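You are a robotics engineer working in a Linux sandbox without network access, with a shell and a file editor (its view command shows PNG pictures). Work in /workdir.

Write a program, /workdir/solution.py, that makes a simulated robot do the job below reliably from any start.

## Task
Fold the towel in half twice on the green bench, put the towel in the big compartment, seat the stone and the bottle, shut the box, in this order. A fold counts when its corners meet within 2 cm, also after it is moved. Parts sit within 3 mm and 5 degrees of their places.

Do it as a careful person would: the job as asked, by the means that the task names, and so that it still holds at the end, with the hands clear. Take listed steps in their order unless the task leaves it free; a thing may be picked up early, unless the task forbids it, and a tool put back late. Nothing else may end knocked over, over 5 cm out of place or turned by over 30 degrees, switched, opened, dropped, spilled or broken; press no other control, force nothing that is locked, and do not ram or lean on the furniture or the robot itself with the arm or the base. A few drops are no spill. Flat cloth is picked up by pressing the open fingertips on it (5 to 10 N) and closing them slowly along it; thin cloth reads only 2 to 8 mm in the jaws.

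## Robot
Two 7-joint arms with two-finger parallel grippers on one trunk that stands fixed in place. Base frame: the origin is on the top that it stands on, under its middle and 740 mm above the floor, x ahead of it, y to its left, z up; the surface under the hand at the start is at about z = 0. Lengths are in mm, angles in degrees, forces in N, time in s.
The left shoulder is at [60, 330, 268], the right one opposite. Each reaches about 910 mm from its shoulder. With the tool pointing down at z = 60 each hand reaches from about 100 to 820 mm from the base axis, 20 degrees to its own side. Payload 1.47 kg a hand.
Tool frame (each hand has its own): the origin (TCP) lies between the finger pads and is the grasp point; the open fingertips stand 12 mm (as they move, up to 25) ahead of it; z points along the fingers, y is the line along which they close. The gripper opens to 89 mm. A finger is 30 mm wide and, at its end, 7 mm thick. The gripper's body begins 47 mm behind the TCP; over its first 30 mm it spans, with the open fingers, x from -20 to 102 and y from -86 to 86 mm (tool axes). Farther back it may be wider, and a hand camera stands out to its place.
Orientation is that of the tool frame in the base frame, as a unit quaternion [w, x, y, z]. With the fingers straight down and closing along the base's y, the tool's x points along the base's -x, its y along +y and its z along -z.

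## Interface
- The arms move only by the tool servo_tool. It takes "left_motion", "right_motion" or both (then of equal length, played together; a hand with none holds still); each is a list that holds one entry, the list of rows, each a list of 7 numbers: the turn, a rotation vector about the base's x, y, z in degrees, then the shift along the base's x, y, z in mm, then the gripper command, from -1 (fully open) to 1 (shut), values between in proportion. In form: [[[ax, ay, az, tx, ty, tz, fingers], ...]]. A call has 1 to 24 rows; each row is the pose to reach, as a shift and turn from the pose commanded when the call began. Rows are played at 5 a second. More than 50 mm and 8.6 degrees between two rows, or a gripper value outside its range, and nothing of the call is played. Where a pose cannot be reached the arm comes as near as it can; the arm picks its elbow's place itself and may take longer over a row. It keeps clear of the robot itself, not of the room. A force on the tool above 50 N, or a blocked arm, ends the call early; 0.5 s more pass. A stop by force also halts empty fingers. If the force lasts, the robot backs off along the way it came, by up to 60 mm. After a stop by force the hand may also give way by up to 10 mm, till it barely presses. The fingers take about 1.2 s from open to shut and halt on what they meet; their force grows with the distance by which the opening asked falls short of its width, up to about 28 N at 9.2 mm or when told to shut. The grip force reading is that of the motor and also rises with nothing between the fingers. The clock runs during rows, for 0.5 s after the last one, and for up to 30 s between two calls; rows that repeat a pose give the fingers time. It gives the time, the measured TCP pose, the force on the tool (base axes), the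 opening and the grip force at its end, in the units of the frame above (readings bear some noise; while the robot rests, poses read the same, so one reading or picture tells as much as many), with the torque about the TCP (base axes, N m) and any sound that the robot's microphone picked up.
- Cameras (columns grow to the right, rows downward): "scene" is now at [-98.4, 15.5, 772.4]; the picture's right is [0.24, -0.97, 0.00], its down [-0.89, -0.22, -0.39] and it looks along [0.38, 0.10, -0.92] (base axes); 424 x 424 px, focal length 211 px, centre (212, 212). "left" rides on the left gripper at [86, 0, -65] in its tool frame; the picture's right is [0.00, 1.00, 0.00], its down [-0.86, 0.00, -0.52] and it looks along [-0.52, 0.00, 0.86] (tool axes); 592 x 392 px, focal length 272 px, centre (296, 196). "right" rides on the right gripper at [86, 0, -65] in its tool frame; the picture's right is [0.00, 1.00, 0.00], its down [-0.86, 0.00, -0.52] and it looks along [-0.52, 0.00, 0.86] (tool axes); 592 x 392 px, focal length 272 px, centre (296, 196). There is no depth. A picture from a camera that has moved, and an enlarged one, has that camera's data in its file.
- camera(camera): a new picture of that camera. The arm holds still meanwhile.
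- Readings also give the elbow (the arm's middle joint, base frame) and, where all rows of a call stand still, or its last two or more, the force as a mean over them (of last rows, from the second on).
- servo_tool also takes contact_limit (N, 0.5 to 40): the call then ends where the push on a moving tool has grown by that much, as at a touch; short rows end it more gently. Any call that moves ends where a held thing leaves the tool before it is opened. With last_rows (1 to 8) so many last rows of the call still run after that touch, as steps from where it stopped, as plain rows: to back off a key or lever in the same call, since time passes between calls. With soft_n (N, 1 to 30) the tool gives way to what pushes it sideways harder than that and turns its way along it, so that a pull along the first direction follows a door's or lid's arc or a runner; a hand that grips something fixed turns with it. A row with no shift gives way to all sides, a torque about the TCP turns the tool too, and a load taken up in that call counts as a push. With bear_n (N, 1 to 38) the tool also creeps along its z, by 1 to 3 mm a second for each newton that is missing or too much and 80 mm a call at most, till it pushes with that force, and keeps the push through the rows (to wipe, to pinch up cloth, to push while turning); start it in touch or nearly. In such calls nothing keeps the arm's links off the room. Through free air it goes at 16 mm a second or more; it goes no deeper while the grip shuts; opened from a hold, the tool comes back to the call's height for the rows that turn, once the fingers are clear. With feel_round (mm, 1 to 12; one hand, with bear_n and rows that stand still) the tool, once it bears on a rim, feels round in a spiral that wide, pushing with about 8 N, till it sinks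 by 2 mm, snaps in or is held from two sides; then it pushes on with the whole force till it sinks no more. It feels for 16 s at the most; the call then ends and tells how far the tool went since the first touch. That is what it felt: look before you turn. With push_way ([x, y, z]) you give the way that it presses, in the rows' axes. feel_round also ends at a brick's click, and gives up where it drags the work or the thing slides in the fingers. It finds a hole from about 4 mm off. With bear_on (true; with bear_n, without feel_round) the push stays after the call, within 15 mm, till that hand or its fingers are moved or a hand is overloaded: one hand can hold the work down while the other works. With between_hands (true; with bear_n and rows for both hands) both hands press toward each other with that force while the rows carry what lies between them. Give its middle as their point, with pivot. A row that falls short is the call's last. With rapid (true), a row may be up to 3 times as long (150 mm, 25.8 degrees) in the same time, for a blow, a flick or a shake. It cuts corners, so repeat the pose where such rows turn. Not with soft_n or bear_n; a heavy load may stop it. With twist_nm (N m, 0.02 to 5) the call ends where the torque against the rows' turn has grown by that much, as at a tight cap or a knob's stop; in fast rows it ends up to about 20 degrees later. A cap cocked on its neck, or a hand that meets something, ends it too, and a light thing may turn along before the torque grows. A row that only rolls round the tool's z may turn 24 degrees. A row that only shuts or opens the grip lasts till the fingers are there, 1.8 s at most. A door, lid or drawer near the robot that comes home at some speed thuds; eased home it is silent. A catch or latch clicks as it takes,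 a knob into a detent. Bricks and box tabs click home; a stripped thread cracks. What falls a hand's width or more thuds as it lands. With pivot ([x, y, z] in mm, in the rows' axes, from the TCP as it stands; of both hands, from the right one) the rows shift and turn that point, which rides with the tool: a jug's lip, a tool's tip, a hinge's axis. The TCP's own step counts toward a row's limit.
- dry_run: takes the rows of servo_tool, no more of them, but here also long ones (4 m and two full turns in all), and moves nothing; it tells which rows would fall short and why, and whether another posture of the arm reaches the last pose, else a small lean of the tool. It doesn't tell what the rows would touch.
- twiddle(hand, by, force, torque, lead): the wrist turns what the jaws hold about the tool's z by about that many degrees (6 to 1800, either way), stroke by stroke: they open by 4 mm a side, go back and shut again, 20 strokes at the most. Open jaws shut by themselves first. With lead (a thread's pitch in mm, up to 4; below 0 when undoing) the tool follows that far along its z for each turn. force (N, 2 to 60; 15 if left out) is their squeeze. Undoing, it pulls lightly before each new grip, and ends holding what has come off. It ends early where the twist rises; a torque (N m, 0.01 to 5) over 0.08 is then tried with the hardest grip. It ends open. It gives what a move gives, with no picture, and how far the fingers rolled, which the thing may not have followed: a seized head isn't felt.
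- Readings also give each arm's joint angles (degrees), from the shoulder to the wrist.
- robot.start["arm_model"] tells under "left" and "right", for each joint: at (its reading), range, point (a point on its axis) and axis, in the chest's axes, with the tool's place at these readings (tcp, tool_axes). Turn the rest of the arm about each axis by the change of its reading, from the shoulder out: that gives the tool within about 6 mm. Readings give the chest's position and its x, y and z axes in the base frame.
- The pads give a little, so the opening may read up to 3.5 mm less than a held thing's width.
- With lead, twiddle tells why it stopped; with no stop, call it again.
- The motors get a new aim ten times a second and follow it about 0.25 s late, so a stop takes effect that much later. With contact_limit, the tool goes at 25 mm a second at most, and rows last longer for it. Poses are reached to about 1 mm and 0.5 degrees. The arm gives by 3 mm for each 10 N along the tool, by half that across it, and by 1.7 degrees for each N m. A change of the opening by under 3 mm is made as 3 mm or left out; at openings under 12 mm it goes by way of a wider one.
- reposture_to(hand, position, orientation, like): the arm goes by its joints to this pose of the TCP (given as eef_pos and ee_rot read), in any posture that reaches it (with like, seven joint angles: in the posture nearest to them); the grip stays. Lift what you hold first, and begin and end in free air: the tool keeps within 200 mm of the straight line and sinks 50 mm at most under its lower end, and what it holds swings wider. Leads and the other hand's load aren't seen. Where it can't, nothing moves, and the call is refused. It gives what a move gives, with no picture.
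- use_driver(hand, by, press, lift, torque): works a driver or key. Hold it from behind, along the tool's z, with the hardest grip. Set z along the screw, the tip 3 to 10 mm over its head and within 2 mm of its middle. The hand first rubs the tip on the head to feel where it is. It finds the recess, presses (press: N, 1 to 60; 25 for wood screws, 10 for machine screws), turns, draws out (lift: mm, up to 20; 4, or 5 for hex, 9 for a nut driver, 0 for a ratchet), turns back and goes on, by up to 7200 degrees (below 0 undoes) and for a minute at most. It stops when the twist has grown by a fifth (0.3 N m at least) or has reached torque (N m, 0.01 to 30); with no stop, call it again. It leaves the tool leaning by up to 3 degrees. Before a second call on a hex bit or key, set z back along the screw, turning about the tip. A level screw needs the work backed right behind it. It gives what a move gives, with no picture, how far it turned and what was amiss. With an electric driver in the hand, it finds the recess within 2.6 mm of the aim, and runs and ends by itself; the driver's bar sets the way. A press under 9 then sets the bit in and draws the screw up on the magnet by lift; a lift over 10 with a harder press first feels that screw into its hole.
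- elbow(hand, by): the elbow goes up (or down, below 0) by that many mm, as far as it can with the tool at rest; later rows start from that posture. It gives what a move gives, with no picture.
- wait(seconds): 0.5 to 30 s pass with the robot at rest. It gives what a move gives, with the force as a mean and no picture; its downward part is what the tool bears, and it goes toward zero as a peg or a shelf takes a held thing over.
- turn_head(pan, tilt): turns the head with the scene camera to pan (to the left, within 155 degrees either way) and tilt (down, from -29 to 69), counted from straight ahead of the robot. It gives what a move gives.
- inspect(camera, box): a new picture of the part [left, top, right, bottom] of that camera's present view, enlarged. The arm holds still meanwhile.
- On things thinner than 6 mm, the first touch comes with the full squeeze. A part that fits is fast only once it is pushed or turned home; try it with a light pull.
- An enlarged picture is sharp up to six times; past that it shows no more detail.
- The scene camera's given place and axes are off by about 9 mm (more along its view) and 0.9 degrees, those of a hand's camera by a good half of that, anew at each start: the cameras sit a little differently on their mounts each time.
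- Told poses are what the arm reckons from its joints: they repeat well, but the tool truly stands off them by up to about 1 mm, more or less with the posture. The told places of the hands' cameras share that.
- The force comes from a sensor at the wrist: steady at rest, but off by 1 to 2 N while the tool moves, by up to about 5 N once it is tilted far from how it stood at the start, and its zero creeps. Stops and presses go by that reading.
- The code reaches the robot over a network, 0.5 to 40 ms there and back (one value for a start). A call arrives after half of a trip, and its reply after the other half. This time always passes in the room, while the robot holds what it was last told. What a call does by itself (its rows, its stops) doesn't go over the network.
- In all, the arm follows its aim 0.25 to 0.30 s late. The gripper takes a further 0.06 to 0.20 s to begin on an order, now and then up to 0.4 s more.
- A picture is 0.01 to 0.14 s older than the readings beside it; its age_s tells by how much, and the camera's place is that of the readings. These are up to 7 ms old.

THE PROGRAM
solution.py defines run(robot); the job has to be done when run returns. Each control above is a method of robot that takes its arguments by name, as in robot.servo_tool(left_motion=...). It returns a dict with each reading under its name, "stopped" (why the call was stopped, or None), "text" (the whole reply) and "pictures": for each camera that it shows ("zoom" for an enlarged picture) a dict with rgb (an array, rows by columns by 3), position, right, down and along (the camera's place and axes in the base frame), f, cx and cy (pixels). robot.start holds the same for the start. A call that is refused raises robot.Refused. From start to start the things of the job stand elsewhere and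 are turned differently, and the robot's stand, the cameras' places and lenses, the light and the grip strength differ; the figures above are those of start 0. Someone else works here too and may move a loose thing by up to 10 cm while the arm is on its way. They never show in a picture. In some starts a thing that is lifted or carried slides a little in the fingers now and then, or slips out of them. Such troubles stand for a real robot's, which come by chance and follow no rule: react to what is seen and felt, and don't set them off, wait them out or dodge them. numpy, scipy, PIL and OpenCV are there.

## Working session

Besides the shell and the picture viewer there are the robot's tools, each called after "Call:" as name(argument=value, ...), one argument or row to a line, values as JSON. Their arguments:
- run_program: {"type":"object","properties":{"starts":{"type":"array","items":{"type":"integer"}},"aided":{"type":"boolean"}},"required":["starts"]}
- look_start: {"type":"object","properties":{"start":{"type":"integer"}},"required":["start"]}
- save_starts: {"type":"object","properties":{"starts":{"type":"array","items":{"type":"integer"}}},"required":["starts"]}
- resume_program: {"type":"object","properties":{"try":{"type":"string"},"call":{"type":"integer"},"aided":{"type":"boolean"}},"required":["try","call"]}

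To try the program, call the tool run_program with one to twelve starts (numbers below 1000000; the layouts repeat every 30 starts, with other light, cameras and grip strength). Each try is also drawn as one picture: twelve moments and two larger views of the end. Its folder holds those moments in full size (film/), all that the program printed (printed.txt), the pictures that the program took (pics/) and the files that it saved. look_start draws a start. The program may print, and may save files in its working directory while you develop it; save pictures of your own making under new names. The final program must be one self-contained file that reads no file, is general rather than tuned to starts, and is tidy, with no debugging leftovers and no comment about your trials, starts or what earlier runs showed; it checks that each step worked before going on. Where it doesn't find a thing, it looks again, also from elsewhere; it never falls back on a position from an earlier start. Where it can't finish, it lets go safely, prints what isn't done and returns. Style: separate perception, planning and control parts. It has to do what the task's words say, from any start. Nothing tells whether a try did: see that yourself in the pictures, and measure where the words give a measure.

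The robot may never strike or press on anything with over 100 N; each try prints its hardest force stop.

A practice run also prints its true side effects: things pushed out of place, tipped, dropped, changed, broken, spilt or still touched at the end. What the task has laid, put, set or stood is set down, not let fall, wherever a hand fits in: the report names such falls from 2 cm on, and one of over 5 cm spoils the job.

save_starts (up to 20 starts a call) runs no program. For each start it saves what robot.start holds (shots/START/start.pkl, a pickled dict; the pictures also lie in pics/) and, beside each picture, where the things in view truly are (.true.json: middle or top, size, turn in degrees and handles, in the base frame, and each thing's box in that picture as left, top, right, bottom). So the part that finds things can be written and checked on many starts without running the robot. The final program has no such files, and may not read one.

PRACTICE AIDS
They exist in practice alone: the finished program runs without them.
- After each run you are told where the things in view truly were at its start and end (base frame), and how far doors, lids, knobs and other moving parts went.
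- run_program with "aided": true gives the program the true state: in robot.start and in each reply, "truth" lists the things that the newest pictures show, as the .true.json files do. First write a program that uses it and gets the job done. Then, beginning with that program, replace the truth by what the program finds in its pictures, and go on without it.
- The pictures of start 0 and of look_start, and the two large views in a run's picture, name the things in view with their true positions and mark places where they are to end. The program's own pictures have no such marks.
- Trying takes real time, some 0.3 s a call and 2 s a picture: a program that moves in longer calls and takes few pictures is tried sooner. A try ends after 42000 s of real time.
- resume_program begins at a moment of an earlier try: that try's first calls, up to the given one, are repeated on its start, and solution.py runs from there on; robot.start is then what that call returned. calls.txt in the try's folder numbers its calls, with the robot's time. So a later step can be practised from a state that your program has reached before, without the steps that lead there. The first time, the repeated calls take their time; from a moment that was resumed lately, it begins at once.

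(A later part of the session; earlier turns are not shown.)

```bash
cd /workdir; grep -E "TOWEL seen spread open (0\.[89]|1\.0)" runs/11[35]_*/log.txt | sed 's/, /,/g; s/runs.//; s/.log.txt//; s/TOWEL seen spread//' | cut -c1-170 | head -30; grep -n "def over\|def mk\|def zoom\|def side_cam\|def best_jaw" -A5 dev/xl2.py dev/xlib.py | cut -c1-260 | head -50
```

```text
113_start1:[361 682s]  open 0.83 top 29.0 [[6,99,1],[5,-119,4],[266,-147,6],[211,150,1]] dist [211,218,262,302,339,358]
113_start11:[539 1017s]  open 0.95 top 17.0 [[-10,157,1],[276,128,1],[269,-159,1],[-28,-122,3]] dist [280,287,287,299,393,421]
113_start2:[446 794s]  open 0.86 top 26.0 [[-15,137,1],[266,62,18],[155,-170,1],[-3,-133,1]] dist [162,257,270,291,332,351]
113_start3:[158 297s]  open 0.95 top 19.0 [[-76,-127,2],[202,-167,1],[263,131,3],[-41,161,0]] dist [281,290,305,305,408,426]
113_start4:[351 664s]  open 0.89 top 33.0 [[267,-160,1],[246,113,33],[-24,137,1],[-14,-116,1]] dist [253,271,274,284,346,416]
113_start5:[165 315s]  open 0.83 top 28.0 [[18,-112,1],[278,-153,6],[265,124,1],[-24,105,1]] dist [221,263,277,290,342,397]
113_start5:[233 460s]  open 0.9 top 30.0 [[274,122,1],[-27,145,1],[-32,-135,1],[240,-179,1]] dist [276,280,302,303,400,420]
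```

```bash
cd /workdir; ls runs/113_start3/s*.pkl runs/113_start5/s*.pkl runs/113_start6/s*.pkl runs/113_start7/s*.pkl | tr '\n' ' '; cat > dev/sv.py <<'E'
from views import *
ims=[]
for p in sys.argv[1:]:
    r,n=p.split('@'); d=pickle.load(open(f'/workdir/runs/{r}/s{int(n):03d}.pkl','rb')); v=load(f'/workdir/runs/{r}/v{d["views"][2]:03d}.pkl')
    K=np.array(v.truth['towel']['own_corners'],float); c=np.array(v.truth['towel']['centre'][:2]); g=Grid(c,230,1.)
    im=np.ascontiguousarray(g.show(v,v.rgb,2.).astype(np.uint8)[::-1])
    for i,k in enumerate(g.cells(K)): cv2.putText(im,str(i),(int(k[0]),460-int(k[1])),0,0.5,(255,255,0))
    cv2.putText(im,p+str(c),(3,14),0,0.5,(255,255,0)); ims.append(im); print(p,K.tolist())
save(ims,4)
E
cd dev; python3 sv.py $(ls ../runs/113_start3/s*.pkl | head -4 | sed 's/..\/runs\///; s/\/s/@/; s/.pkl//') $(ls ../runs/113_start5/s*.pkl | head -4 | sed 's/..\/runs\///; s/\/s/@/; s/.pkl//')
```

```text
runs/113_start3/s052.pkl runs/113_start3/s120.pkl runs/113_start3/s158.pkl runs/113_start3/s193.pkl runs/113_start3/s254.pkl runs/113_start3/s310.pkl runs/113_start5/s052.pkl runs/113_start5/s114.pkl runs/113_start5/s165.pkl runs/113_start5/s198.pkl runs/113_start5/s233.pkl runs/113_start5/s266.pkl runs/113_start5/s345.pkl runs/113_start5/s386.pkl runs/113_start5/s417.pkl runs/113_start5/s449.pkl runs/113_start5/s480.pkl runs/113_start6/s057.pkl runs/113_start6/s102.pkl runs/113_start6/s129.pkl runs/113_start6/s167.pkl runs/113_start6/s244.pkl runs/113_start6/s284.pkl runs/113_start6/s319.pkl runs/113_start6/s376.pkl runs/113_start6/s422.pkl runs/113_start6/s449.pkl runs/113_start6/s477.pkl runs/113_start7/s051.pkl runs/113_start7/s106.pkl runs/113_start7/s142.pkl runs/113_start7/s188.pkl runs/113_start7/s232.pkl runs/113_start7/s285.pkl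 runs/113_start7/s321.pkl runs/113_start7/s353.pkl runs/113_start7/s388.pkl runs/113_start7/s424.pkl runs/113_start7/s460.pkl 113_start3@052 [[339.0, -185.0, 1.0], [356.0, -121.0, 7.0], [337.0, -122.0, 7.0], [261.0, -284.0, 1.0]]
113_start3@120 [[465.0, -159.0, 1.0], [422.0, -39.0, 3.0], [404.0, -277.0, 1.0], [412.0, -393.0, 1.0]]
113_start3@158 [[525.0, -56.0, 2.0], [246.0, -89.0, 1.0], [264.0, -393.0, 3.0], [565.0, -343.0, 0.0]]
113_start3@193 [[302.0, -84.0, 1.0], [306.0, -88.0, 3.0], [302.0, -372.0, 10.0], [307.0, -386.0, 2.0]]
113_start5@052 [[270.0, 50.0, 1.0], [282.0, 113.0, 26.0], [289.0, 98.0, 42.0], [212.0, -70.0, 1.0]]
113_start5@114 [[337.0, 50.0, 1.0], [408.0, 185.0, 4.0], [178.0, 139.0, 1.0], [100.0, -7.0, 1.0]]
113_start5@165 [[420.0, -92.0, 1.0], [461.0, 168.0, 6.0], [184.0, 155.0, 1.0], [203.0, -134.0, 1.0]]
113_start5@198 [[444.0, -61.0, 1.0], [469.0, 124.0, 1.0], [175.0, 127.0, 1.0], [159.0, -120.0, 1.0]]
```

View /workdir/dev/m.png

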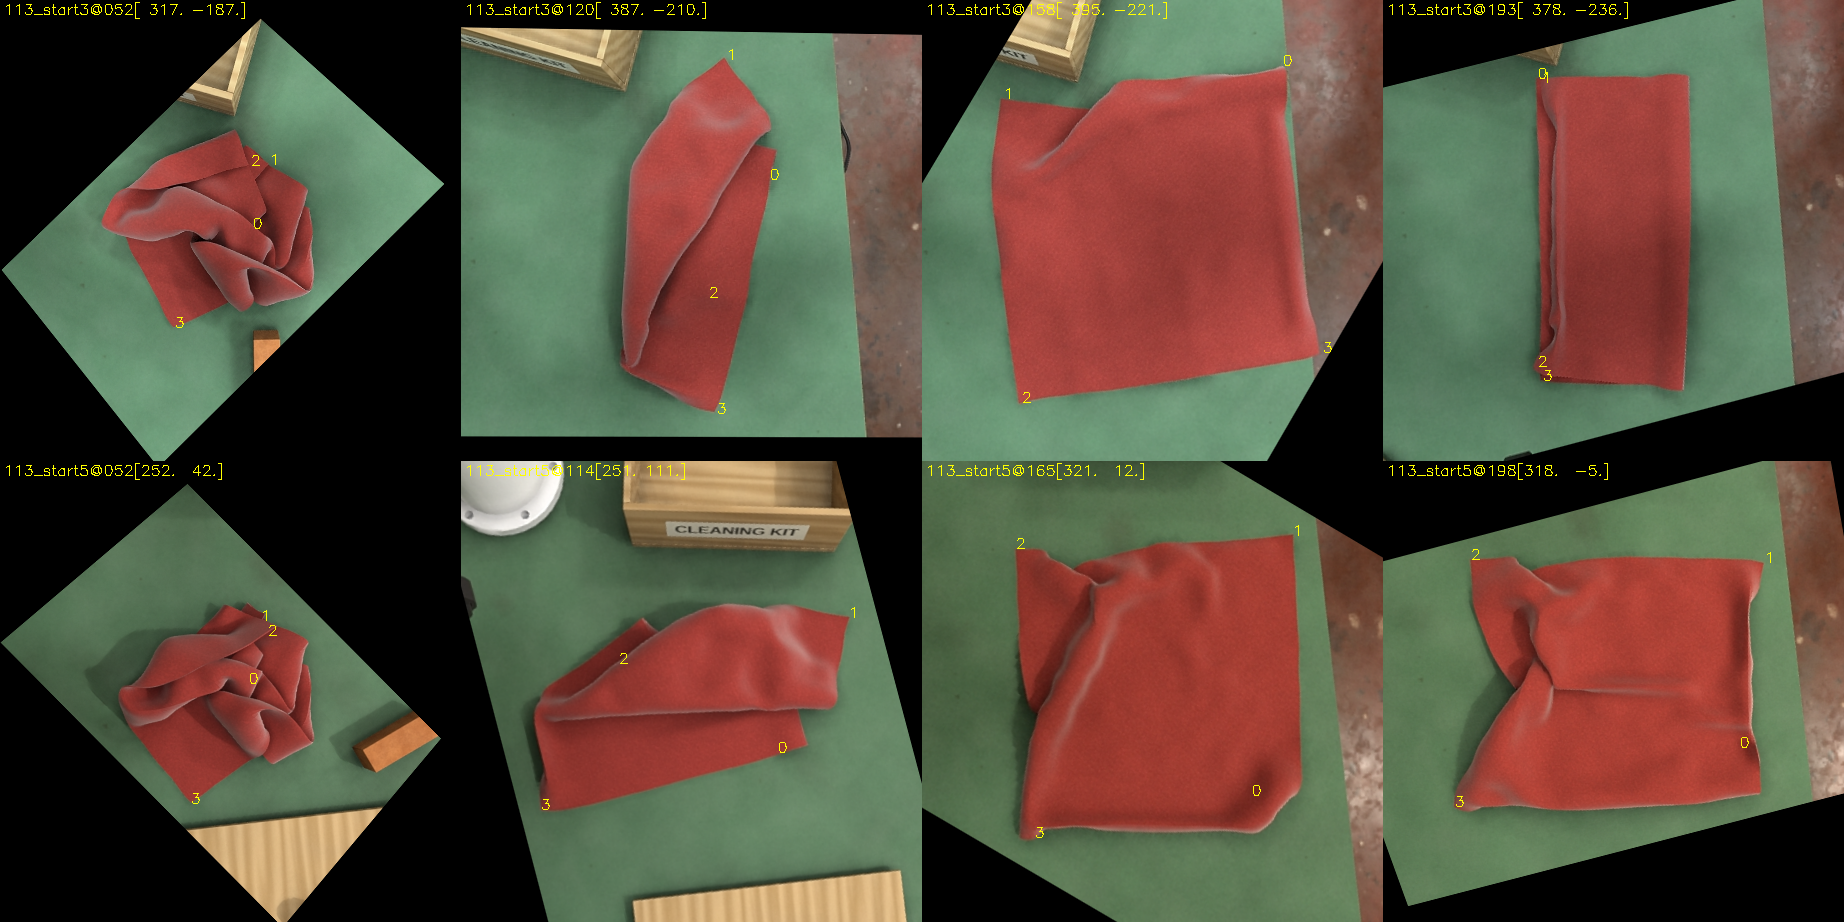

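```bash
cd /workdir/dev; cat > kn.py <<'E'
from off import *
xs=np.arange(620,99,-40); ys=np.arange(560,-561,-40)
room=Room(Rect(np.array([250.,0]),90,(2000,900)),[(np.array([613.,0]),np.array([-1.,0])),(np.array([-156.,0]),np.array([1.,0]))],{},[])
ims=[]
for tilt in (35,50):
  for side in (1,-1):
    im=np.full((len(xs)*32,len(ys)*32,3),255,np.uint8)
    F=np.array(list(itertools.product(xs,ys,range(0,360,15))),float)
    q=upright_posture('left',Jaw('left',side).pose(np.c_[F,np.full(len(F),15.),np.full(len(F),tilt)],30.)); m=arm_margin('left',q,room,30.)
    for (x,y,a),mm in zip(F,m):
        c=np.array([(560-y)/40*32+16,(620-x)/40*32+16]); d=direction(a)
        if mm>0: cv2.line(im,tuple(c.astype(int)),tuple((c+14*np.array([-d[1],-d[0]])).astype(int)),(0,0,200) if mm>15 else (255,150,0),1)
    for i,x in enumerate(xs): cv2.putText(im,str(x),(len(ys)*32-30,i*32+20),0,0.4,(0,0,0))
    for i,y in enumerate(ys[::2]): cv2.putText(im,str(y),(i*64,10),0,0.4,(200,0,0))
    cv2.putText(im,f'tilt {tilt} side {side}',(700,430),0,0.6,(0,0,0)); ims.append(im)
save(ims,2)
E
python3 kn.py
```

```text
(no output)
```

View /workdir/dev/m.png

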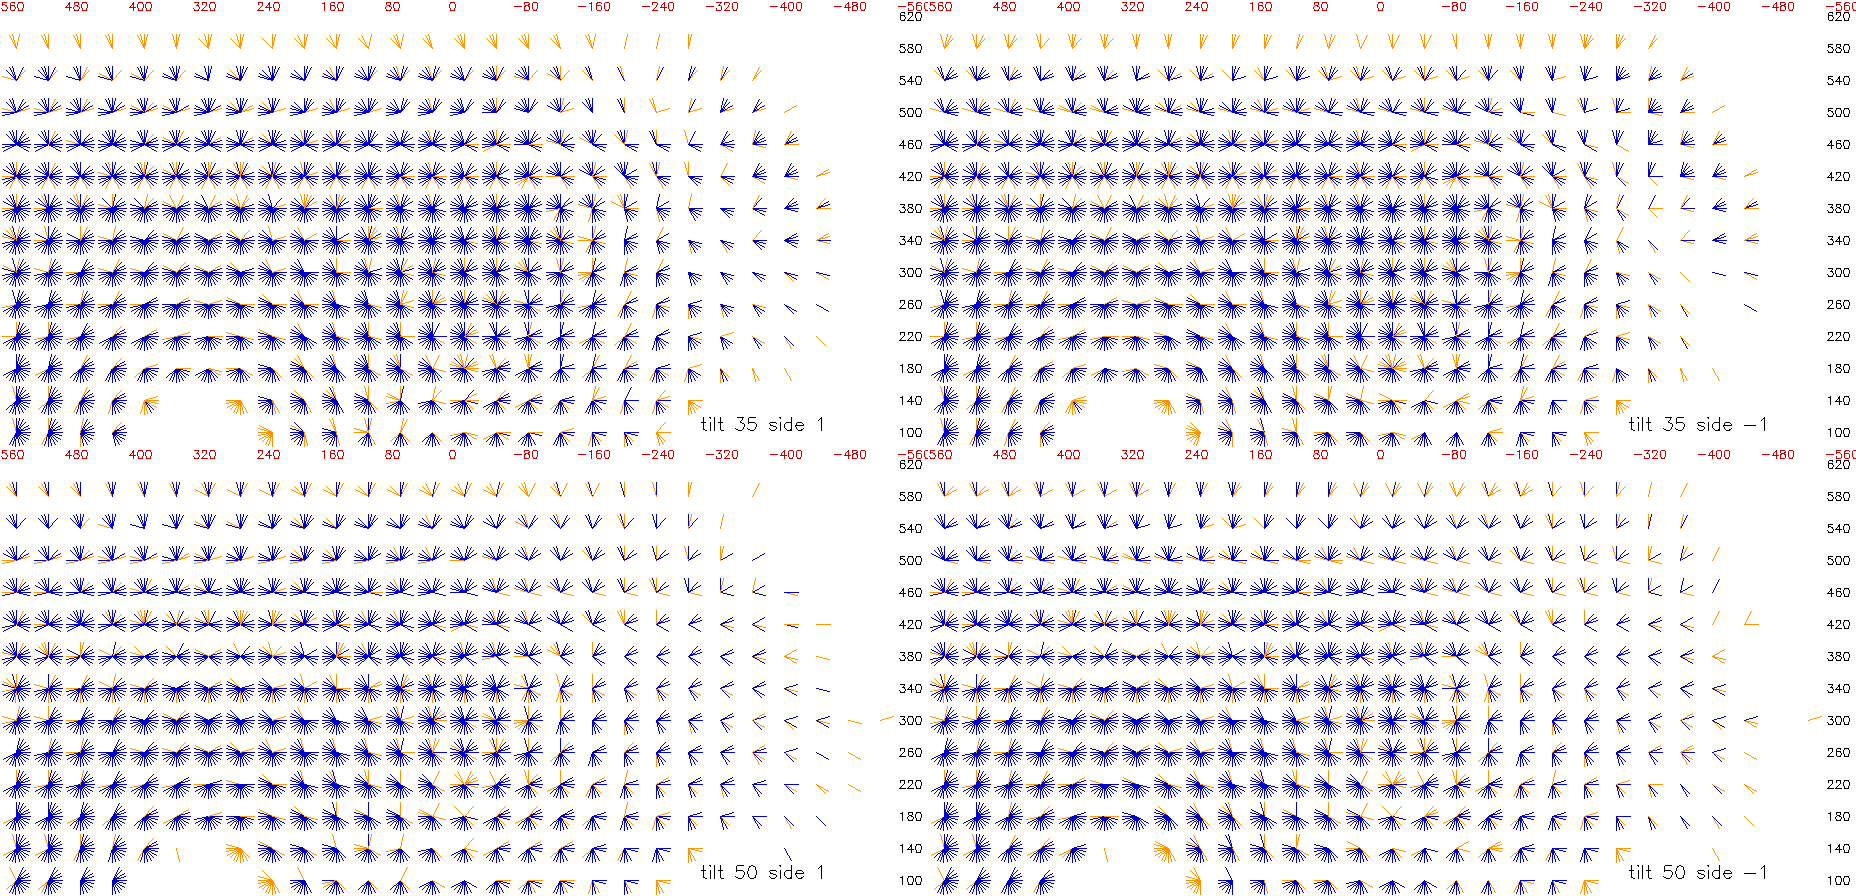

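```bash
cd /workdir && cat > dev/e42.py <<'E'
def knife(frame, tilt, opening, lift=0.):
    t = np.radians(tilt); return np.r_[placed(frame, opening / 2 * np.cos(t)), lift + 1.5 + (7 + opening / 2) * np.sin(t), tilt]
def scene_at(place, p, r=170, tag=''):
    v = place.eyes.last.get('scene') or place.eyes.look('scene'); p = at_height(p, 10.) if len(p) == 2 else np.asarray(p, float); c = v.project(p); h = r / v.pixel_size(p)
    c = np.clip(c, 1.5 * h, 424 - 1.5 * h); snap(place, 'scene', [int(c[0] - 1.5 * h), int(c[1] - h), int(c[0] + 1.5 * h), int(c[1] + h)], tag)
def jplay(place, jaw, states, opening, step=10., settle=1, **kw):
    arms = place.arms; path = []; last = arms.aim[jaw.hand]
    for s in states: g = jaw.pose(s, max(opening, 3.)); path += straight(last, g, step); last = g
    q = follow(jaw.hand, arms.joints(jaw.hand), path); m = min(room_gap(jaw.hand, q, place.room.walls).min(), 3 * joint_slack(q).min()); g = arms_gap({jaw.hand: q, other(jaw.hand): arms.joints(other(jaw.hand))}).min()
    if m < 8 or g < 0: raise Trouble(f'unsafe {m:.0f} {g:.0f}')
    return arms.play({jaw.hand: path + [last] * settle}, {jaw.hand: opening}, lenient=True, **kw)
def jshut(place, jaw, frame, tilt, opening, lift=0.):
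    ws = np.r_[np.linspace(opening, 0, 7)[1:], 0, 0, 0]; place.arms.play({jaw.hand: [jaw.pose(knife(frame, tilt, max(w, 2), lift), max(w, 3)) for w in ws]}, {jaw.hand: ws}, lenient=True)
def run(robot):
    try:
        place, _ = restore(robot, '113_start5/s165.pkl'); arms = place.arms; f = Folder(place, Packer(place))
        T = place.towel = Towel([place.look_at(np.array([340., 20, 0]), 500.)], place.bench)
        e = np.array([463., 0, 180]); e = placed(e, T.edge_ahead(e, 20.)); A, B = Jaw('right', 1, 10.), Jaw('left', -1); bite = np.r_[placed(e, 15.), 0, 0][None]
        course = Course(spreading(0., 1), (A,), e, [bite], [], 0.); f._take_hold(course, plan_approach(course, place.room.without(*SEATS)))
        f._glide([bite + [0, 0, 0, 50, 0]], 10.); scene_at(place, e[:2] + [0, 40], 130); print(_S['calls'])
        TILT, W, D = 50., 34., 22.; c = np.r_[KK()[1, :2], 180]; g = placed(e, 0, -70.)
        arms.grip({'left': W}); place.go('left', upright_posture('left', B.pose(knife(placed(g, -30, -90), TILT, W, 70), W)))
        jplay(place, B, [knife(placed(g, -30), TILT, W)], W, 20.); snap(place, 'left')
        jplay(place, B, [knife(placed(g, D), TILT, W)], W); snap(place, 'left'); scene_at(place, e[:2] + [0, 60], 130); print(_S['calls'])
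        jplay(place, B, [knife(placed(c, D, 55), TILT, W)], W); snap(place, 'left'); tw('..', c)
        jplay(place, B, [knife(placed(c, D, 14), TILT, W)], W); snap(place, 'left'); scene_at(place, e[:2] + [0, 60], 130); tw('..', c)
        jshut(place, B, placed(c, D, 14), TILT, W); snap(place, 'left'); print(arms.width('left'), arms.pose('left').inward(KK()[1]), _S['calls'], e, c)
    except Exception: print(traceback.format_exc()[-400:])
E
python3 dev/build.py dev/tail.py dev/res.py dev/e42.py && python3 dev/chk.py
```

```text
(no output)
```

Call:
resume_program(
  try="113_start5",
  call=165,
  aided=true,
)

```text
start 5: the program ran to its end; ended at 353 s after 29 calls; force stops 0; side effects: shop towel is still touched; picture: runs/133_start5/film.png
truly, at the start (base frame, mm): towel middle [252.0, 42.0, 18.0], its own corners [[270.0, 50.0, 1.0], [282.0, 113.0, 26.0], [289.0, 98.0, 42.0], [212.0, -70.0, 1.0]], 26% lying open; green bench top [150.0, 38.0, 0.0], turned 96.0 degrees; big compartment top [295.0, 355.0, 6.0], turned -2.0 degrees; cleaning kit box middle [296.0, 386.0, 31.0], turned -2.0 degrees; oilstone middle [411.0, -6.0, 13.0], turned 30.0 degrees; dropper bottle middle [412.0, -352.0, 23.0], turned 126.0 degrees; kit box lid middle [335.0, -181.0, 20.0], turned 96.0 degrees
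truly, at the end (base frame, mm): towel middle [336.0, 14.0, 9.0], its own corners [[444.0, -77.0, 1.0], [471.0, 153.0, 1.0], [188.0, 156.0, 1.0], [229.0, -138.0, 1.0]], 81% lying open; green bench top [150.0, 38.0, 0.0], turned 96.0 degrees; cleaning kit box middle [296.0, 386.0, 31.0], turned -2.0 degrees; oilstone middle [-81.0, 539.0, 13.0], turned 169.0 degrees; dropper bottle middle [412.0, -352.0, 23.0], turned 126.0 degrees; kit box lid middle [283.0, -385.0, 20.0], turned 6.0 degrees
15
22
.. top 60 [[39,231,1],[4,2,4],[293,-9,1],[258,282,1]] 232 378
.. top 60 [[39,225,1],[19,-26,14],[293,-10,1],[251,283,1]] 252 387
2.9 [25.  14.9 18.9] 29 [470.1  -0.  180. ] [480. 145. 180.]
```

View /workdir/runs/133_start5/strip.png

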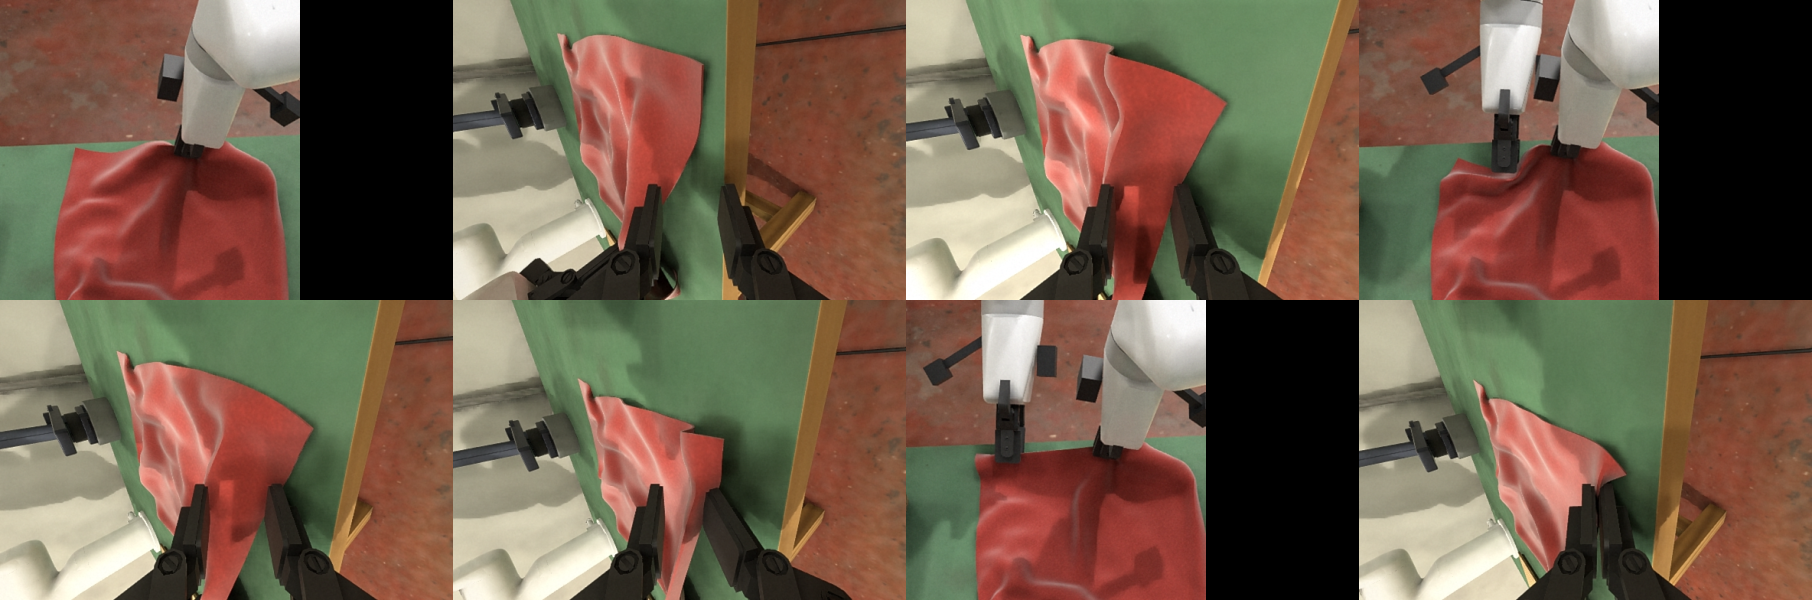

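```bash
cd /workdir && cat > dev/e43.py <<'E'
def run(robot):
    try:
        place, _ = restore(robot, '113_start5/s165.pkl'); arms = place.arms; arms.opening['right'] = 0.
        e = np.array([470., 0, 180]); A, B = Jaw('right', 1, 10.), Jaw('left', -1)
        jplay(place, A, [np.r_[placed(e, 0), 32, 50]], 0.); scene_at(place, e[:2] + [0, 40], 130)
        TILT, W, D = 50., 70., 22.; c = np.r_[KK()[1, :2], 180]; g = placed(e, -10, -70.); print(c)
        arms.grip({'left': W}); place.go('left', upright_posture('left', B.pose(knife(placed(g, -30, -90), TILT, W, 70), W)))
        jplay(place, B, [knife(placed(g, -30), TILT, W)], W, 20.); snap(place, 'left'); print(_S['calls'])
        jplay(place, B, [knife(placed(g, D), TILT, W)], W); snap(place, 'left'); scene_at(place, e[:2] + [0, 60], 130); print(_S['calls'])
        jplay(place, B, [knife(placed(c, D, 45), TILT, W)], W); snap(place, 'left'); tw('..', c)
        jplay(place, B, [knife(placed(c, D, 10), TILT, W)], W); snap(place, 'left'); scene_at(place, e[:2] + [0, 60], 130); tw('..', c)
        jshut(place, B, placed(c, D, 10), TILT, W); snap(place, 'left'); print(arms.width('left'), arms.pose('left').inward(KK()[1]), _S['calls'], e, c)
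    except Exception: print(traceback.format_exc()[-400:])
E
python3 dev/build.py dev/tail.py dev/res.py dev/e42.py dev/e43.py && python3 dev/chk.py; sed -n '176,184p' runs/133_start5/calls.txt | cut -c1-100; head -3 runs/133_start5/calls.txt | cut -c1-100
```

```text
176 335.0 s servo_tool
177 336.2 s servo_tool
178 337.8 s servo_tool
179 337.8 s camera
180 337.8 s inspect
181 340.2 s servo_tool
182 343.1 s reposture_to
183 345.1 s servo_tool
184 345.1 s camera
1 1.1 s turn_head
2 1.1 s camera
3 3.5 s reposture_to
```

Call:
resume_program(
  try="133_start5",
  call=178,
  aided=true,
)

```text
start 5: the program ran to its end; ended at 345 s after 5 calls; force stops 0; side effects: shop towel is still touched; picture: runs/134_start5/film.png
truly, at the start (base frame, mm): towel middle [252.0, 42.0, 18.0], its own corners [[270.0, 50.0, 1.0], [282.0, 113.0, 26.0], [289.0, 98.0, 42.0], [212.0, -70.0, 1.0]], 26% lying open; green bench top [150.0, 38.0, 0.0], turned 96.0 degrees; big compartment top [295.0, 355.0, 6.0], turned -2.0 degrees; cleaning kit box middle [296.0, 386.0, 31.0], turned -2.0 degrees; oilstone middle [411.0, -6.0, 13.0], turned 30.0 degrees; dropper bottle middle [412.0, -352.0, 23.0], turned 126.0 degrees; kit box lid middle [335.0, -181.0, 20.0], turned 96.0 degrees
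truly, at the end (base frame, mm): towel middle [348.0, 11.0, 7.0], its own corners [[445.0, -87.0, 1.0], [489.0, 152.0, 6.0], [197.0, 157.0, 1.0], [239.0, -140.0, 1.0]], 86% lying open; green bench top [150.0, 38.0, 0.0], turned 96.0 degrees; cleaning kit box middle [296.0, 386.0, 31.0], turned -2.0 degrees; oilstone middle [-81.0, 539.0, 13.0], turned 169.0 degrees; dropper bottle middle [412.0, -352.0, 23.0], turned 126.0 degrees; kit box lid middle [283.0, -385.0, 20.0], turned 6.0 degrees
[489. 152. 180.]
lution.py", line 2708, in run
    jplay(place, B, [knife(placed(g, -30), TILT, W)], W, 20.); snap(place, 'left'); print(_S['calls'])
    ~~~~~^^^^^^^^^^^^^^^^^^^^^^^^^^^^^^^^^^^^^^^^^^^^^^^^^^^^
  File "solution.py", line 2680, in jplay
    if m < 8 or g < 0: raise Trouble(f'unsafe {m:.0f} {g:.0f}')
                       ^^^^^^^^^^^^^^^^^^^^^^^^^^^^^^^^^^^^^^^^
<run_path>.Trouble: unsafe 157 -30
```

View /workdir/runs/134_start5/strip.png

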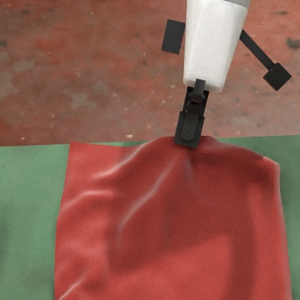

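```bash
cd /workdir && sed -i "s/Jaw('right', 1, 10.)/Jaw('right', 1, 27.)/; s/32, 50\]/28, 50]/" dev/e43.py && python3 dev/build.py dev/tail.py dev/res.py dev/e42.py dev/e43.py
```

```text
(no output)
```

Call:
resume_program(
  try="133_start5",
  call=178,
  aided=true,
)

```text
start 5: the program ran to its end; ended at 355 s after 17 calls; force stops 0; side effects: shop towel is still touched; picture: runs/135_start5/film.png
truly, at the start (base frame, mm): towel middle [252.0, 42.0, 18.0], its own corners [[270.0, 50.0, 1.0], [282.0, 113.0, 26.0], [289.0, 98.0, 42.0], [212.0, -70.0, 1.0]], 26% lying open; green bench top [150.0, 38.0, 0.0], turned 96.0 degrees; big compartment top [295.0, 355.0, 6.0], turned -2.0 degrees; cleaning kit box middle [296.0, 386.0, 31.0], turned -2.0 degrees; oilstone middle [411.0, -6.0, 13.0], turned 30.0 degrees; dropper bottle middle [412.0, -352.0, 23.0], turned 126.0 degrees; kit box lid middle [335.0, -181.0, 20.0], turned 96.0 degrees
truly, at the end (base frame, mm): towel middle [350.0, 20.0, 6.0], its own corners [[455.0, -93.0, 1.0], [458.0, 177.0, 1.0], [198.0, 161.0, 1.0], [235.0, -139.0, 1.0]], 83% lying open; green bench top [150.0, 38.0, 0.0], turned 96.0 degrees; cleaning kit box middle [296.0, 386.0, 31.0], turned -2.0 degrees; oilstone middle [-81.0, 539.0, 13.0], turned 169.0 degrees; dropper bottle middle [412.0, -352.0, 23.0], turned 126.0 degrees; kit box lid middle [283.0, -385.0, 20.0], turned 6.0 degrees
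[485. 146. 180.]
7
10
.. top 43 [[34,242,1],[-1,-10,5],[282,-15,1],[249,284,1]] 254 386
.. top 42 [[30,240,1],[25,-34,9],[286,-15,1],[250,285,1]] 262 390
2.4 [53.6  5.  33.4] 17 [470.   0. 180.] [485. 146. 180.]
```

View /workdir/runs/135_start5/strip.png

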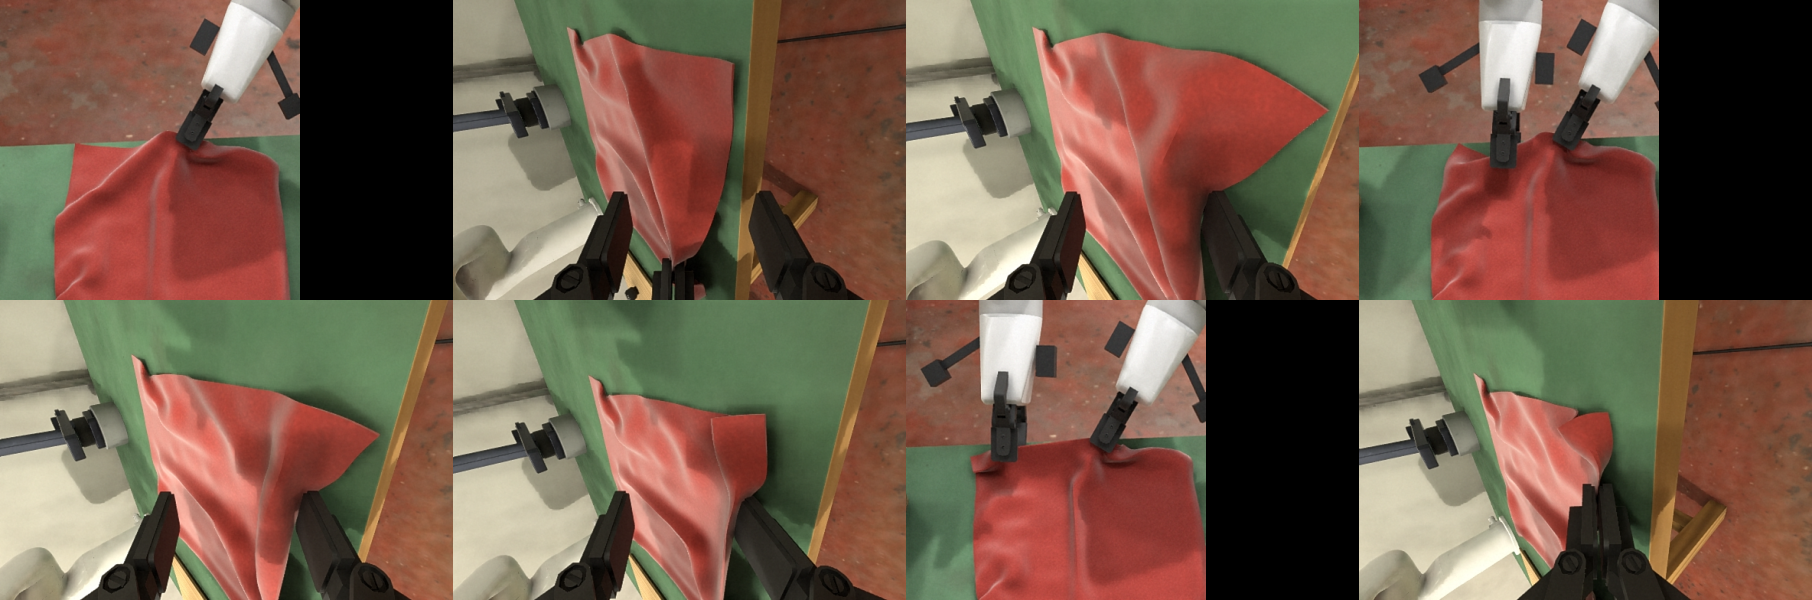

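```bash
cd /workdir && cat > dev/e44.py <<'E'
def pin(front, w, t, z=0.):
    r = np.radians(t); return np.r_[placed(front, 7 - (7 + w / 2) * np.cos(r)), z + max(1.1 - (7 + w / 2) * np.sin(r), (7 + w / 2) * np.sin(r)), t][None]
def page(place, f, edge, d, keys, tag=''):
    arms = place.arms; hand = f.hands[0]; w0 = d + 7.; t0 = 1.3
    f._glide([pin(placed(edge, d), w0, t0, 40)], 20.); f._play([f.state] * 2, [w0] * 2); f._glide([pin(placed(edge, d), w0, t0, 9)], 10., settle=1)
    edge = placed(edge, f._see(hand).edge_ahead(edge, 25.)); front = placed(edge, d)
    f._glide([pin(front, w0, t0, -3)], 4., contact_limit=4.); f._play([pin(front, w0, t0, 0)] * 4, bear_n=6.)
    last = (w0, t0)
    for key in keys:
        z = (arms.pose(hand).point - f.stance[0].pose(pin(front, *last)[0], max(last[0], 3)).point)[2]
        n = int(max(abs(key[0] - last[0]) / 3.2, abs(key[1] - last[1]) / 3., 1)); rows = [*np.linspace(last, key, n + 1)[1:], key, key]; last = key
        f._play([pin(front, w, t, z) for w, t in rows], [w for w, t in rows], bear_n=6.)
        snap(place, hand, [146, 110, 446, 310], f'{tag} {key} w{arms.width(hand):.0f} z{z:.1f} F{arms.force(hand)[2]:.0f}')
    return front
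def run(robot):
    try:
        place, _ = restore(robot, '113_start5/s165.pkl'); arms = place.arms; f = Folder(place, Packer(place))
        edge = np.array([463., 100, 180]); f.stance = (Jaw('left', -1),); f.state = pin(placed(edge, 38), 45, 0, 70)
        place.rest('right'); place.go('left', upright_posture('left', f.stance[0].pose(f.state[0]))); print(_S['calls'])
        for d, keys in ((38, [(33, 1.5), (33, -12), (33, -28), (22, -28)]), (28, [(24, 2), (24, -12), (24, -28), (18, -28)])):
            front = page(place, f, edge, d, keys); f._play([pin(front, 50, -28, 3)] * 2, [50] * 2)
    except Exception: print(traceback.format_exc()[-400:])
E
python3 dev/build.py dev/tail.py dev/res.py dev/e42.py dev/e44.py && python3 dev/chk.py
```

```text
(no output)
```

Call:
resume_program(
  try="113_start5",
  call=165,
  aided=true,
)

```text
start 5: the program ran to its end; ended at 348 s after 31 calls; force stops 0; side effects: none; picture: runs/136_start5/film.png
truly, at the start (base frame, mm): towel middle [252.0, 42.0, 18.0], its own corners [[270.0, 50.0, 1.0], [282.0, 113.0, 26.0], [289.0, 98.0, 42.0], [212.0, -70.0, 1.0]], 26% lying open; green bench top [150.0, 38.0, 0.0], turned 96.0 degrees; big compartment top [295.0, 355.0, 6.0], turned -2.0 degrees; cleaning kit box middle [296.0, 386.0, 31.0], turned -2.0 degrees; oilstone middle [411.0, -6.0, 13.0], turned 30.0 degrees; dropper bottle middle [412.0, -352.0, 23.0], turned 126.0 degrees; kit box lid middle [335.0, -181.0, 20.0], turned 96.0 degrees
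truly, at the end (base frame, mm): towel middle [336.0, 15.0, 5.0], its own corners [[424.0, -108.0, 1.0], [487.0, 162.0, 4.0], [202.0, 166.0, 1.0], [206.0, -126.0, 1.0]], 87% lying open; green bench top [150.0, 38.0, 0.0], turned 96.0 degrees; big compartment top [295.0, 355.0, 6.0], turned -2.0 degrees; cleaning kit box middle [296.0, 386.0, 31.0], turned -2.0 degrees; oilstone middle [-81.0, 539.0, 13.0], turned 169.0 degrees; dropper bottle middle [412.0, -352.0, 23.0], turned 126.0 degrees; kit box lid middle [283.0, -385.0, 20.0], turned 6.0 degrees
1
```

View /workdir/runs/136_start5/strip.png

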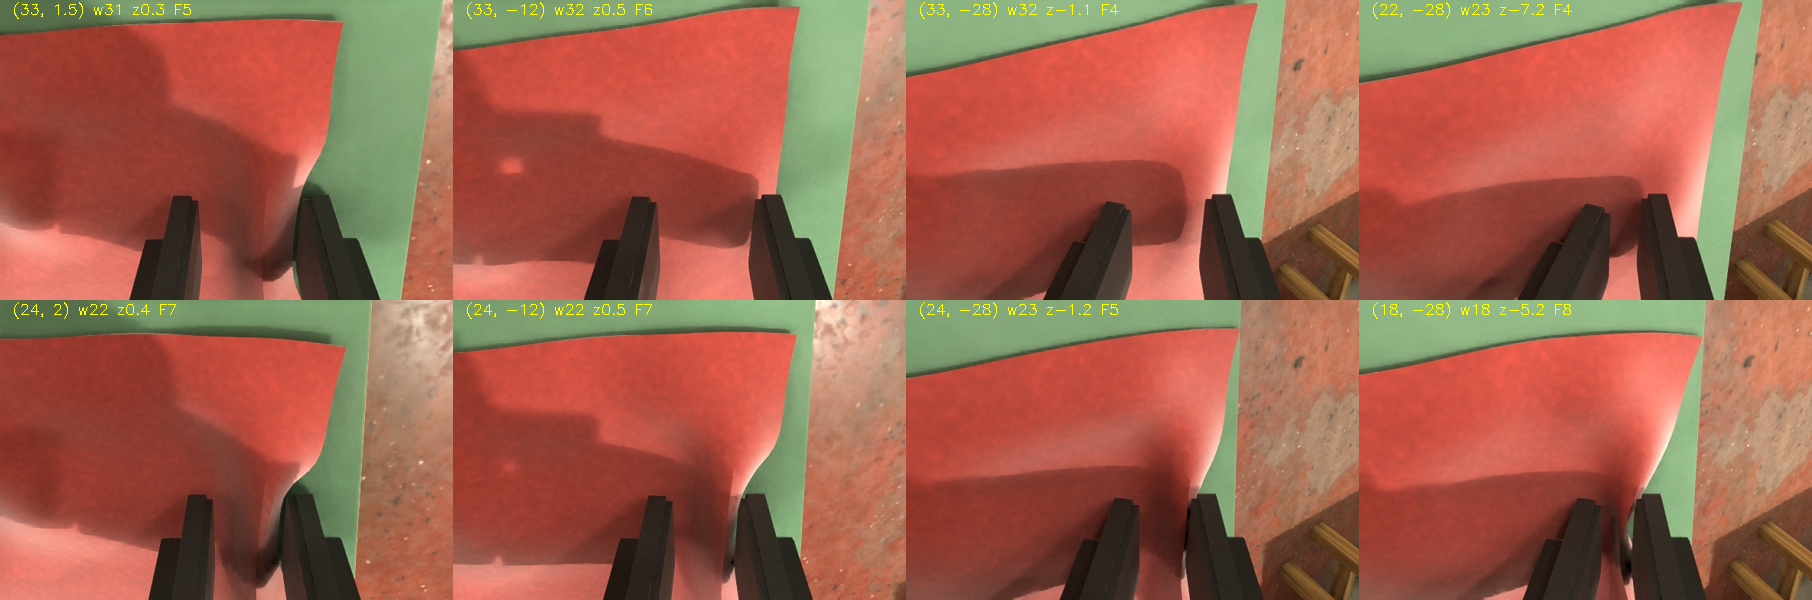

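```bash
cd /workdir && cat > dev/e45.py <<'E'
def corner_frames(place, near, off=15.):
    T = place.towel = Towel([place.look_at(at_height(near, 0.), 330.)], place.bench); c = min(T.corners, key=lambda c: norm(c.point - near))
    return {side: placed(np.r_[c.point, c.inward + 45 * side], 0, -side * off) for side in (1, -1)}
def stand(place, f, edge, side, tilts=(-30, 20)):
    best = []
    for h in HANDS:
        j = Jaw(h, side); S = np.array([pin(placed(edge, 30), 40, t, z)[0] for t, z in ((0, 70), (tilts[0], 0), (tilts[1], 0))]); best.append((arm_margin(h, upright_posture(h, j.pose(S)), place.room.without('towel'), 40.).min(), h))
    h = max(best)[1]; f.stance = (Jaw(h, side),); f.state = pin(placed(edge, 30), 45, 0, 70); print(best)
    place.rest(other(h)); place.go(h, upright_posture(h, f.stance[0].pose(f.state[0])))
def run(robot):
    try:
        place, _ = restore(robot, '113_start5/s052.pkl'); arms = place.arms; f = Folder(place, Packer(place))
        side = -1; edge = corner_frames(place, np.array([212., -70]))[side]; stand(place, f, edge, side); print(_S['calls'], edge)
        for d, keys in ((21, [(19, 2), (19, -15), (19, -30), (13, -30)]), (28, [(26, 2), (26, -15), (26, -30), (18, -30)]), (38, [(36, 2), (36, -15), (36, -30), (24, -30)])):
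            front = page(place, f, placed(edge, 0, -side * 3), d, keys); f._play([pin(front, 50, -28, 3)] * 2, [50] * 2)
    except Exception: print(traceback.format_exc()[-400:])
E
sed -i 's/edge_ahead(edge, 25.)/edge_ahead(edge, 12.)/; s/\[146, 110, 446, 310\]/[191, 170, 401, 310]/' dev/e44.py; python3 dev/build.py dev/tail.py dev/res.py dev/e42.py dev/e44.py dev/e45.py && python3 dev/chk.py
```

```text
(no output)
```

Call:
resume_program(
  try="113_start5",
  call=52,
  aided=true,
)

```text
start 5: the program ran to its end; ended at 139 s after 52 calls; force stops 0; side effects: shop towel is still touched; picture: runs/137_start5/film.png
truly, at the start (base frame, mm): towel middle [252.0, 42.0, 18.0], its own corners [[270.0, 50.0, 1.0], [282.0, 113.0, 26.0], [289.0, 98.0, 42.0], [212.0, -70.0, 1.0]], 26% lying open; green bench top [150.0, 38.0, 0.0], turned 96.0 degrees; big compartment top [295.0, 355.0, 6.0], turned -2.0 degrees; cleaning kit box middle [296.0, 386.0, 31.0], turned -2.0 degrees; oilstone middle [411.0, -6.0, 13.0], turned 30.0 degrees; dropper bottle middle [412.0, -352.0, 23.0], turned 126.0 degrees; kit box lid middle [335.0, -181.0, 20.0], turned 96.0 degrees
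truly, at the end (base frame, mm): towel middle [251.0, 41.0, 16.0], its own corners [[270.0, 50.0, 1.0], [281.0, 114.0, 26.0], [287.0, 84.0, 42.0], [211.0, -63.0, 3.0]], 26% lying open; green bench top [150.0, 38.0, 0.0], turned 96.0 degrees; big compartment top [295.0, 355.0, 6.0], turned -2.0 degrees; cleaning kit box middle [296.0, 386.0, 31.0], turned -2.0 degrees; oilstone middle [411.0, -6.0, 13.0], turned 30.0 degrees; dropper bottle middle [412.0, -352.0, 23.0], turned 126.0 degrees; kit box lid middle [272.0, -200.0, 20.0], turned 97.0 degrees
[(np.float64(22.386600885148592), 'left'), (np.float64(-297.0), 'right')]
7 [201.3 -60.   37.8]
```

View /workdir/runs/137_start5/strip.png

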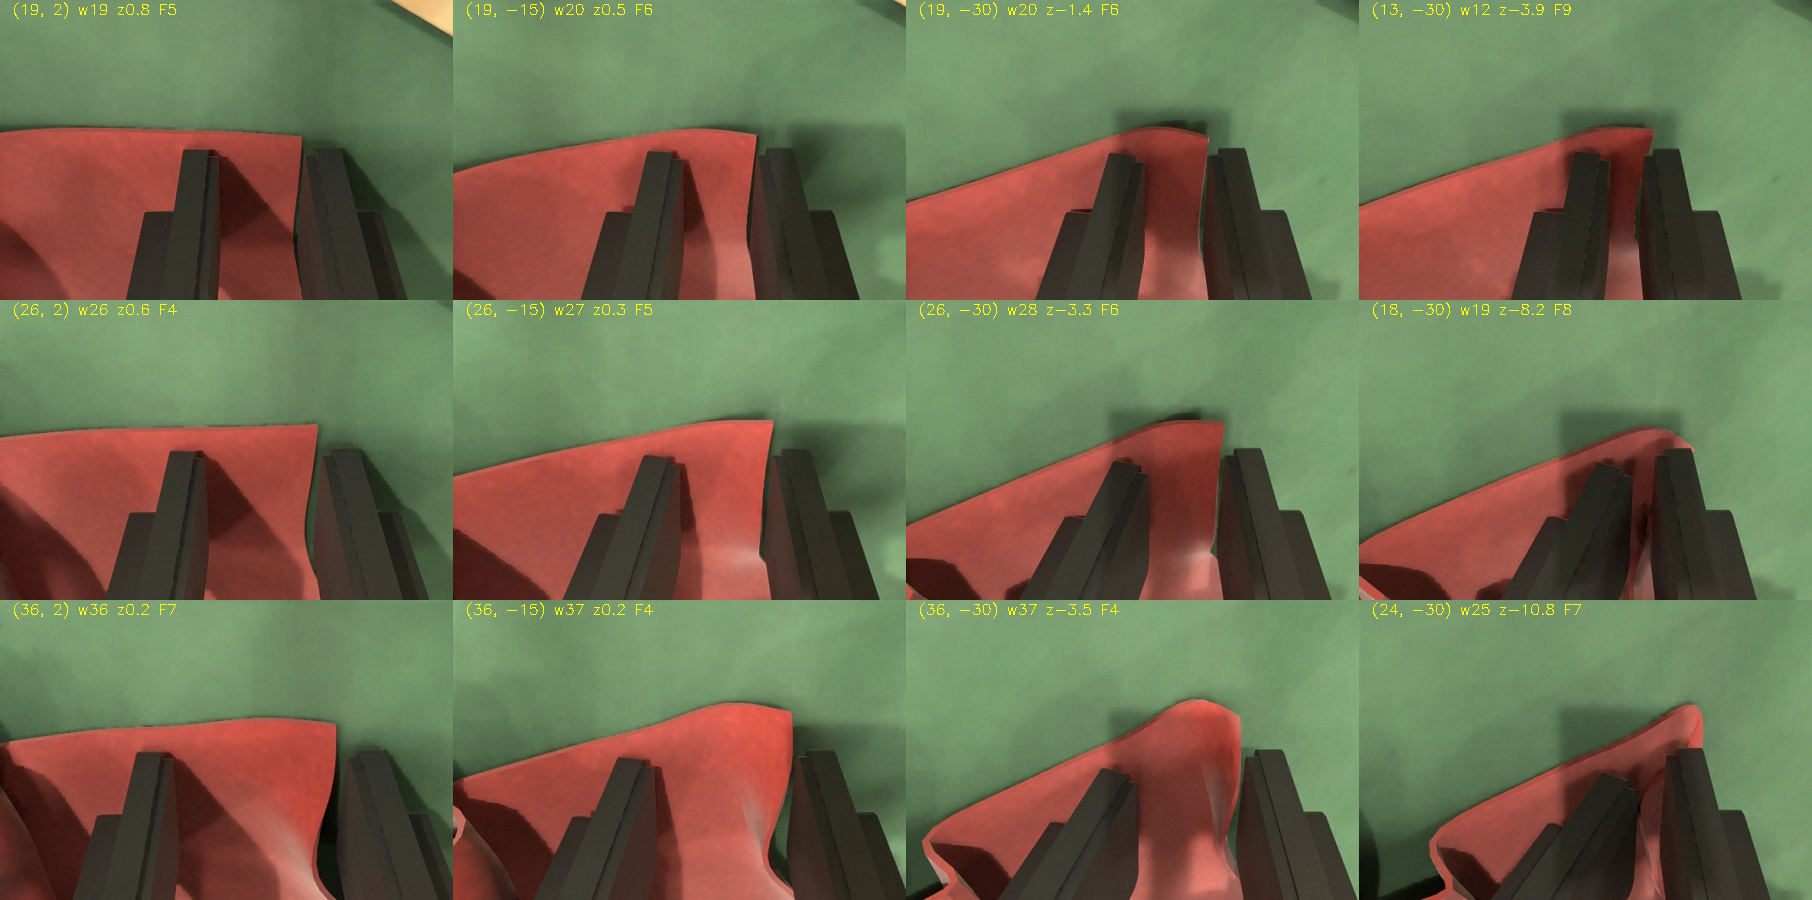

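```bash
cd /workdir && cat > dev/e46.py <<'E'
def rear(edge, a, h, t, w):
    r = np.radians(t); return np.r_[placed(edge, a + w / 2 * np.cos(r)), h + w / 2 * np.sin(r), t][None]
BOX = [176, 160, 416, 320]
def page(place, f, edge, d, parts, tag=''):
    arms = place.arms; hand = f.hands[0]; w0 = d + 7.; t0 = 1.3
    f._glide([pin(placed(edge, d), w0, t0, 40)], 20.); f._play([f.state] * 2, [w0] * 2); f._glide([pin(placed(edge, d), w0, t0, 9)], 10., settle=1)
    edge = placed(edge, f._see(hand).edge_ahead(edge, 12.)); front = placed(edge, d)
    f._glide([pin(front, w0, t0, -3)], 4., contact_limit=3.); f._play([pin(front, w0, t0, 0)] * 4, bear_n=3.)
    last = np.array((-7, 0, t0, w0)); z = (arms.pose(hand).point - f.stance[0].pose(rear(edge, *last)[0], w0).point)[2]
    for part in parts:
        rows = []
        for key in part:
            n = int(max(np.abs((key - last) / [3., 2.5, 3., 3.2]).max(), 1)); rows += [*np.linspace(last, key, n + 1)[1:]]; last = np.array(key)
        rows += [last]; f._play([rear(edge, a, h + z, t, w) for a, h, t, w in rows], [r[3] for r in rows])
        snap(place, hand, BOX, f'{tag} {key} w{arms.width(hand):.1f} F{arms.force(hand)[2]:.0f}')
    return edge
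def run(robot):
    try:
        place, _ = restore(robot, '113_start5/s052.pkl'); arms = place.arms; f = Folder(place, Packer(place))
        side = -1; edge = np.array([201.3, -60, 37.8]); f.stance = (Jaw('left', side),); f.state = pin(placed(edge, 30), 45, 0, 70)
        page(place, f, placed(edge, 0, -2), 32, [[(2, 0, 2, 30)], [(4, 11, -19, 30)], [(9, 17, -19, 30)], [(16, 21, -12, 30)], [(24, 22, -5, 30)], [(28, 12, 0, 30)], [(28, 3, 5, 30)], [(28, 3, 5, 0), (28, 3, 5, 0), (28, 3, 5, 0)], [(20, 40, 20, 0)]])
        print(arms.pose('left').inward(KK()[3]))
    except Exception: print(traceback.format_exc()[-400:])
E
python3 dev/build.py dev/tail.py dev/res.py dev/e42.py dev/e44.py dev/e45.py dev/e46.py && python3 dev/chk.py
```

```text
(no output)
```

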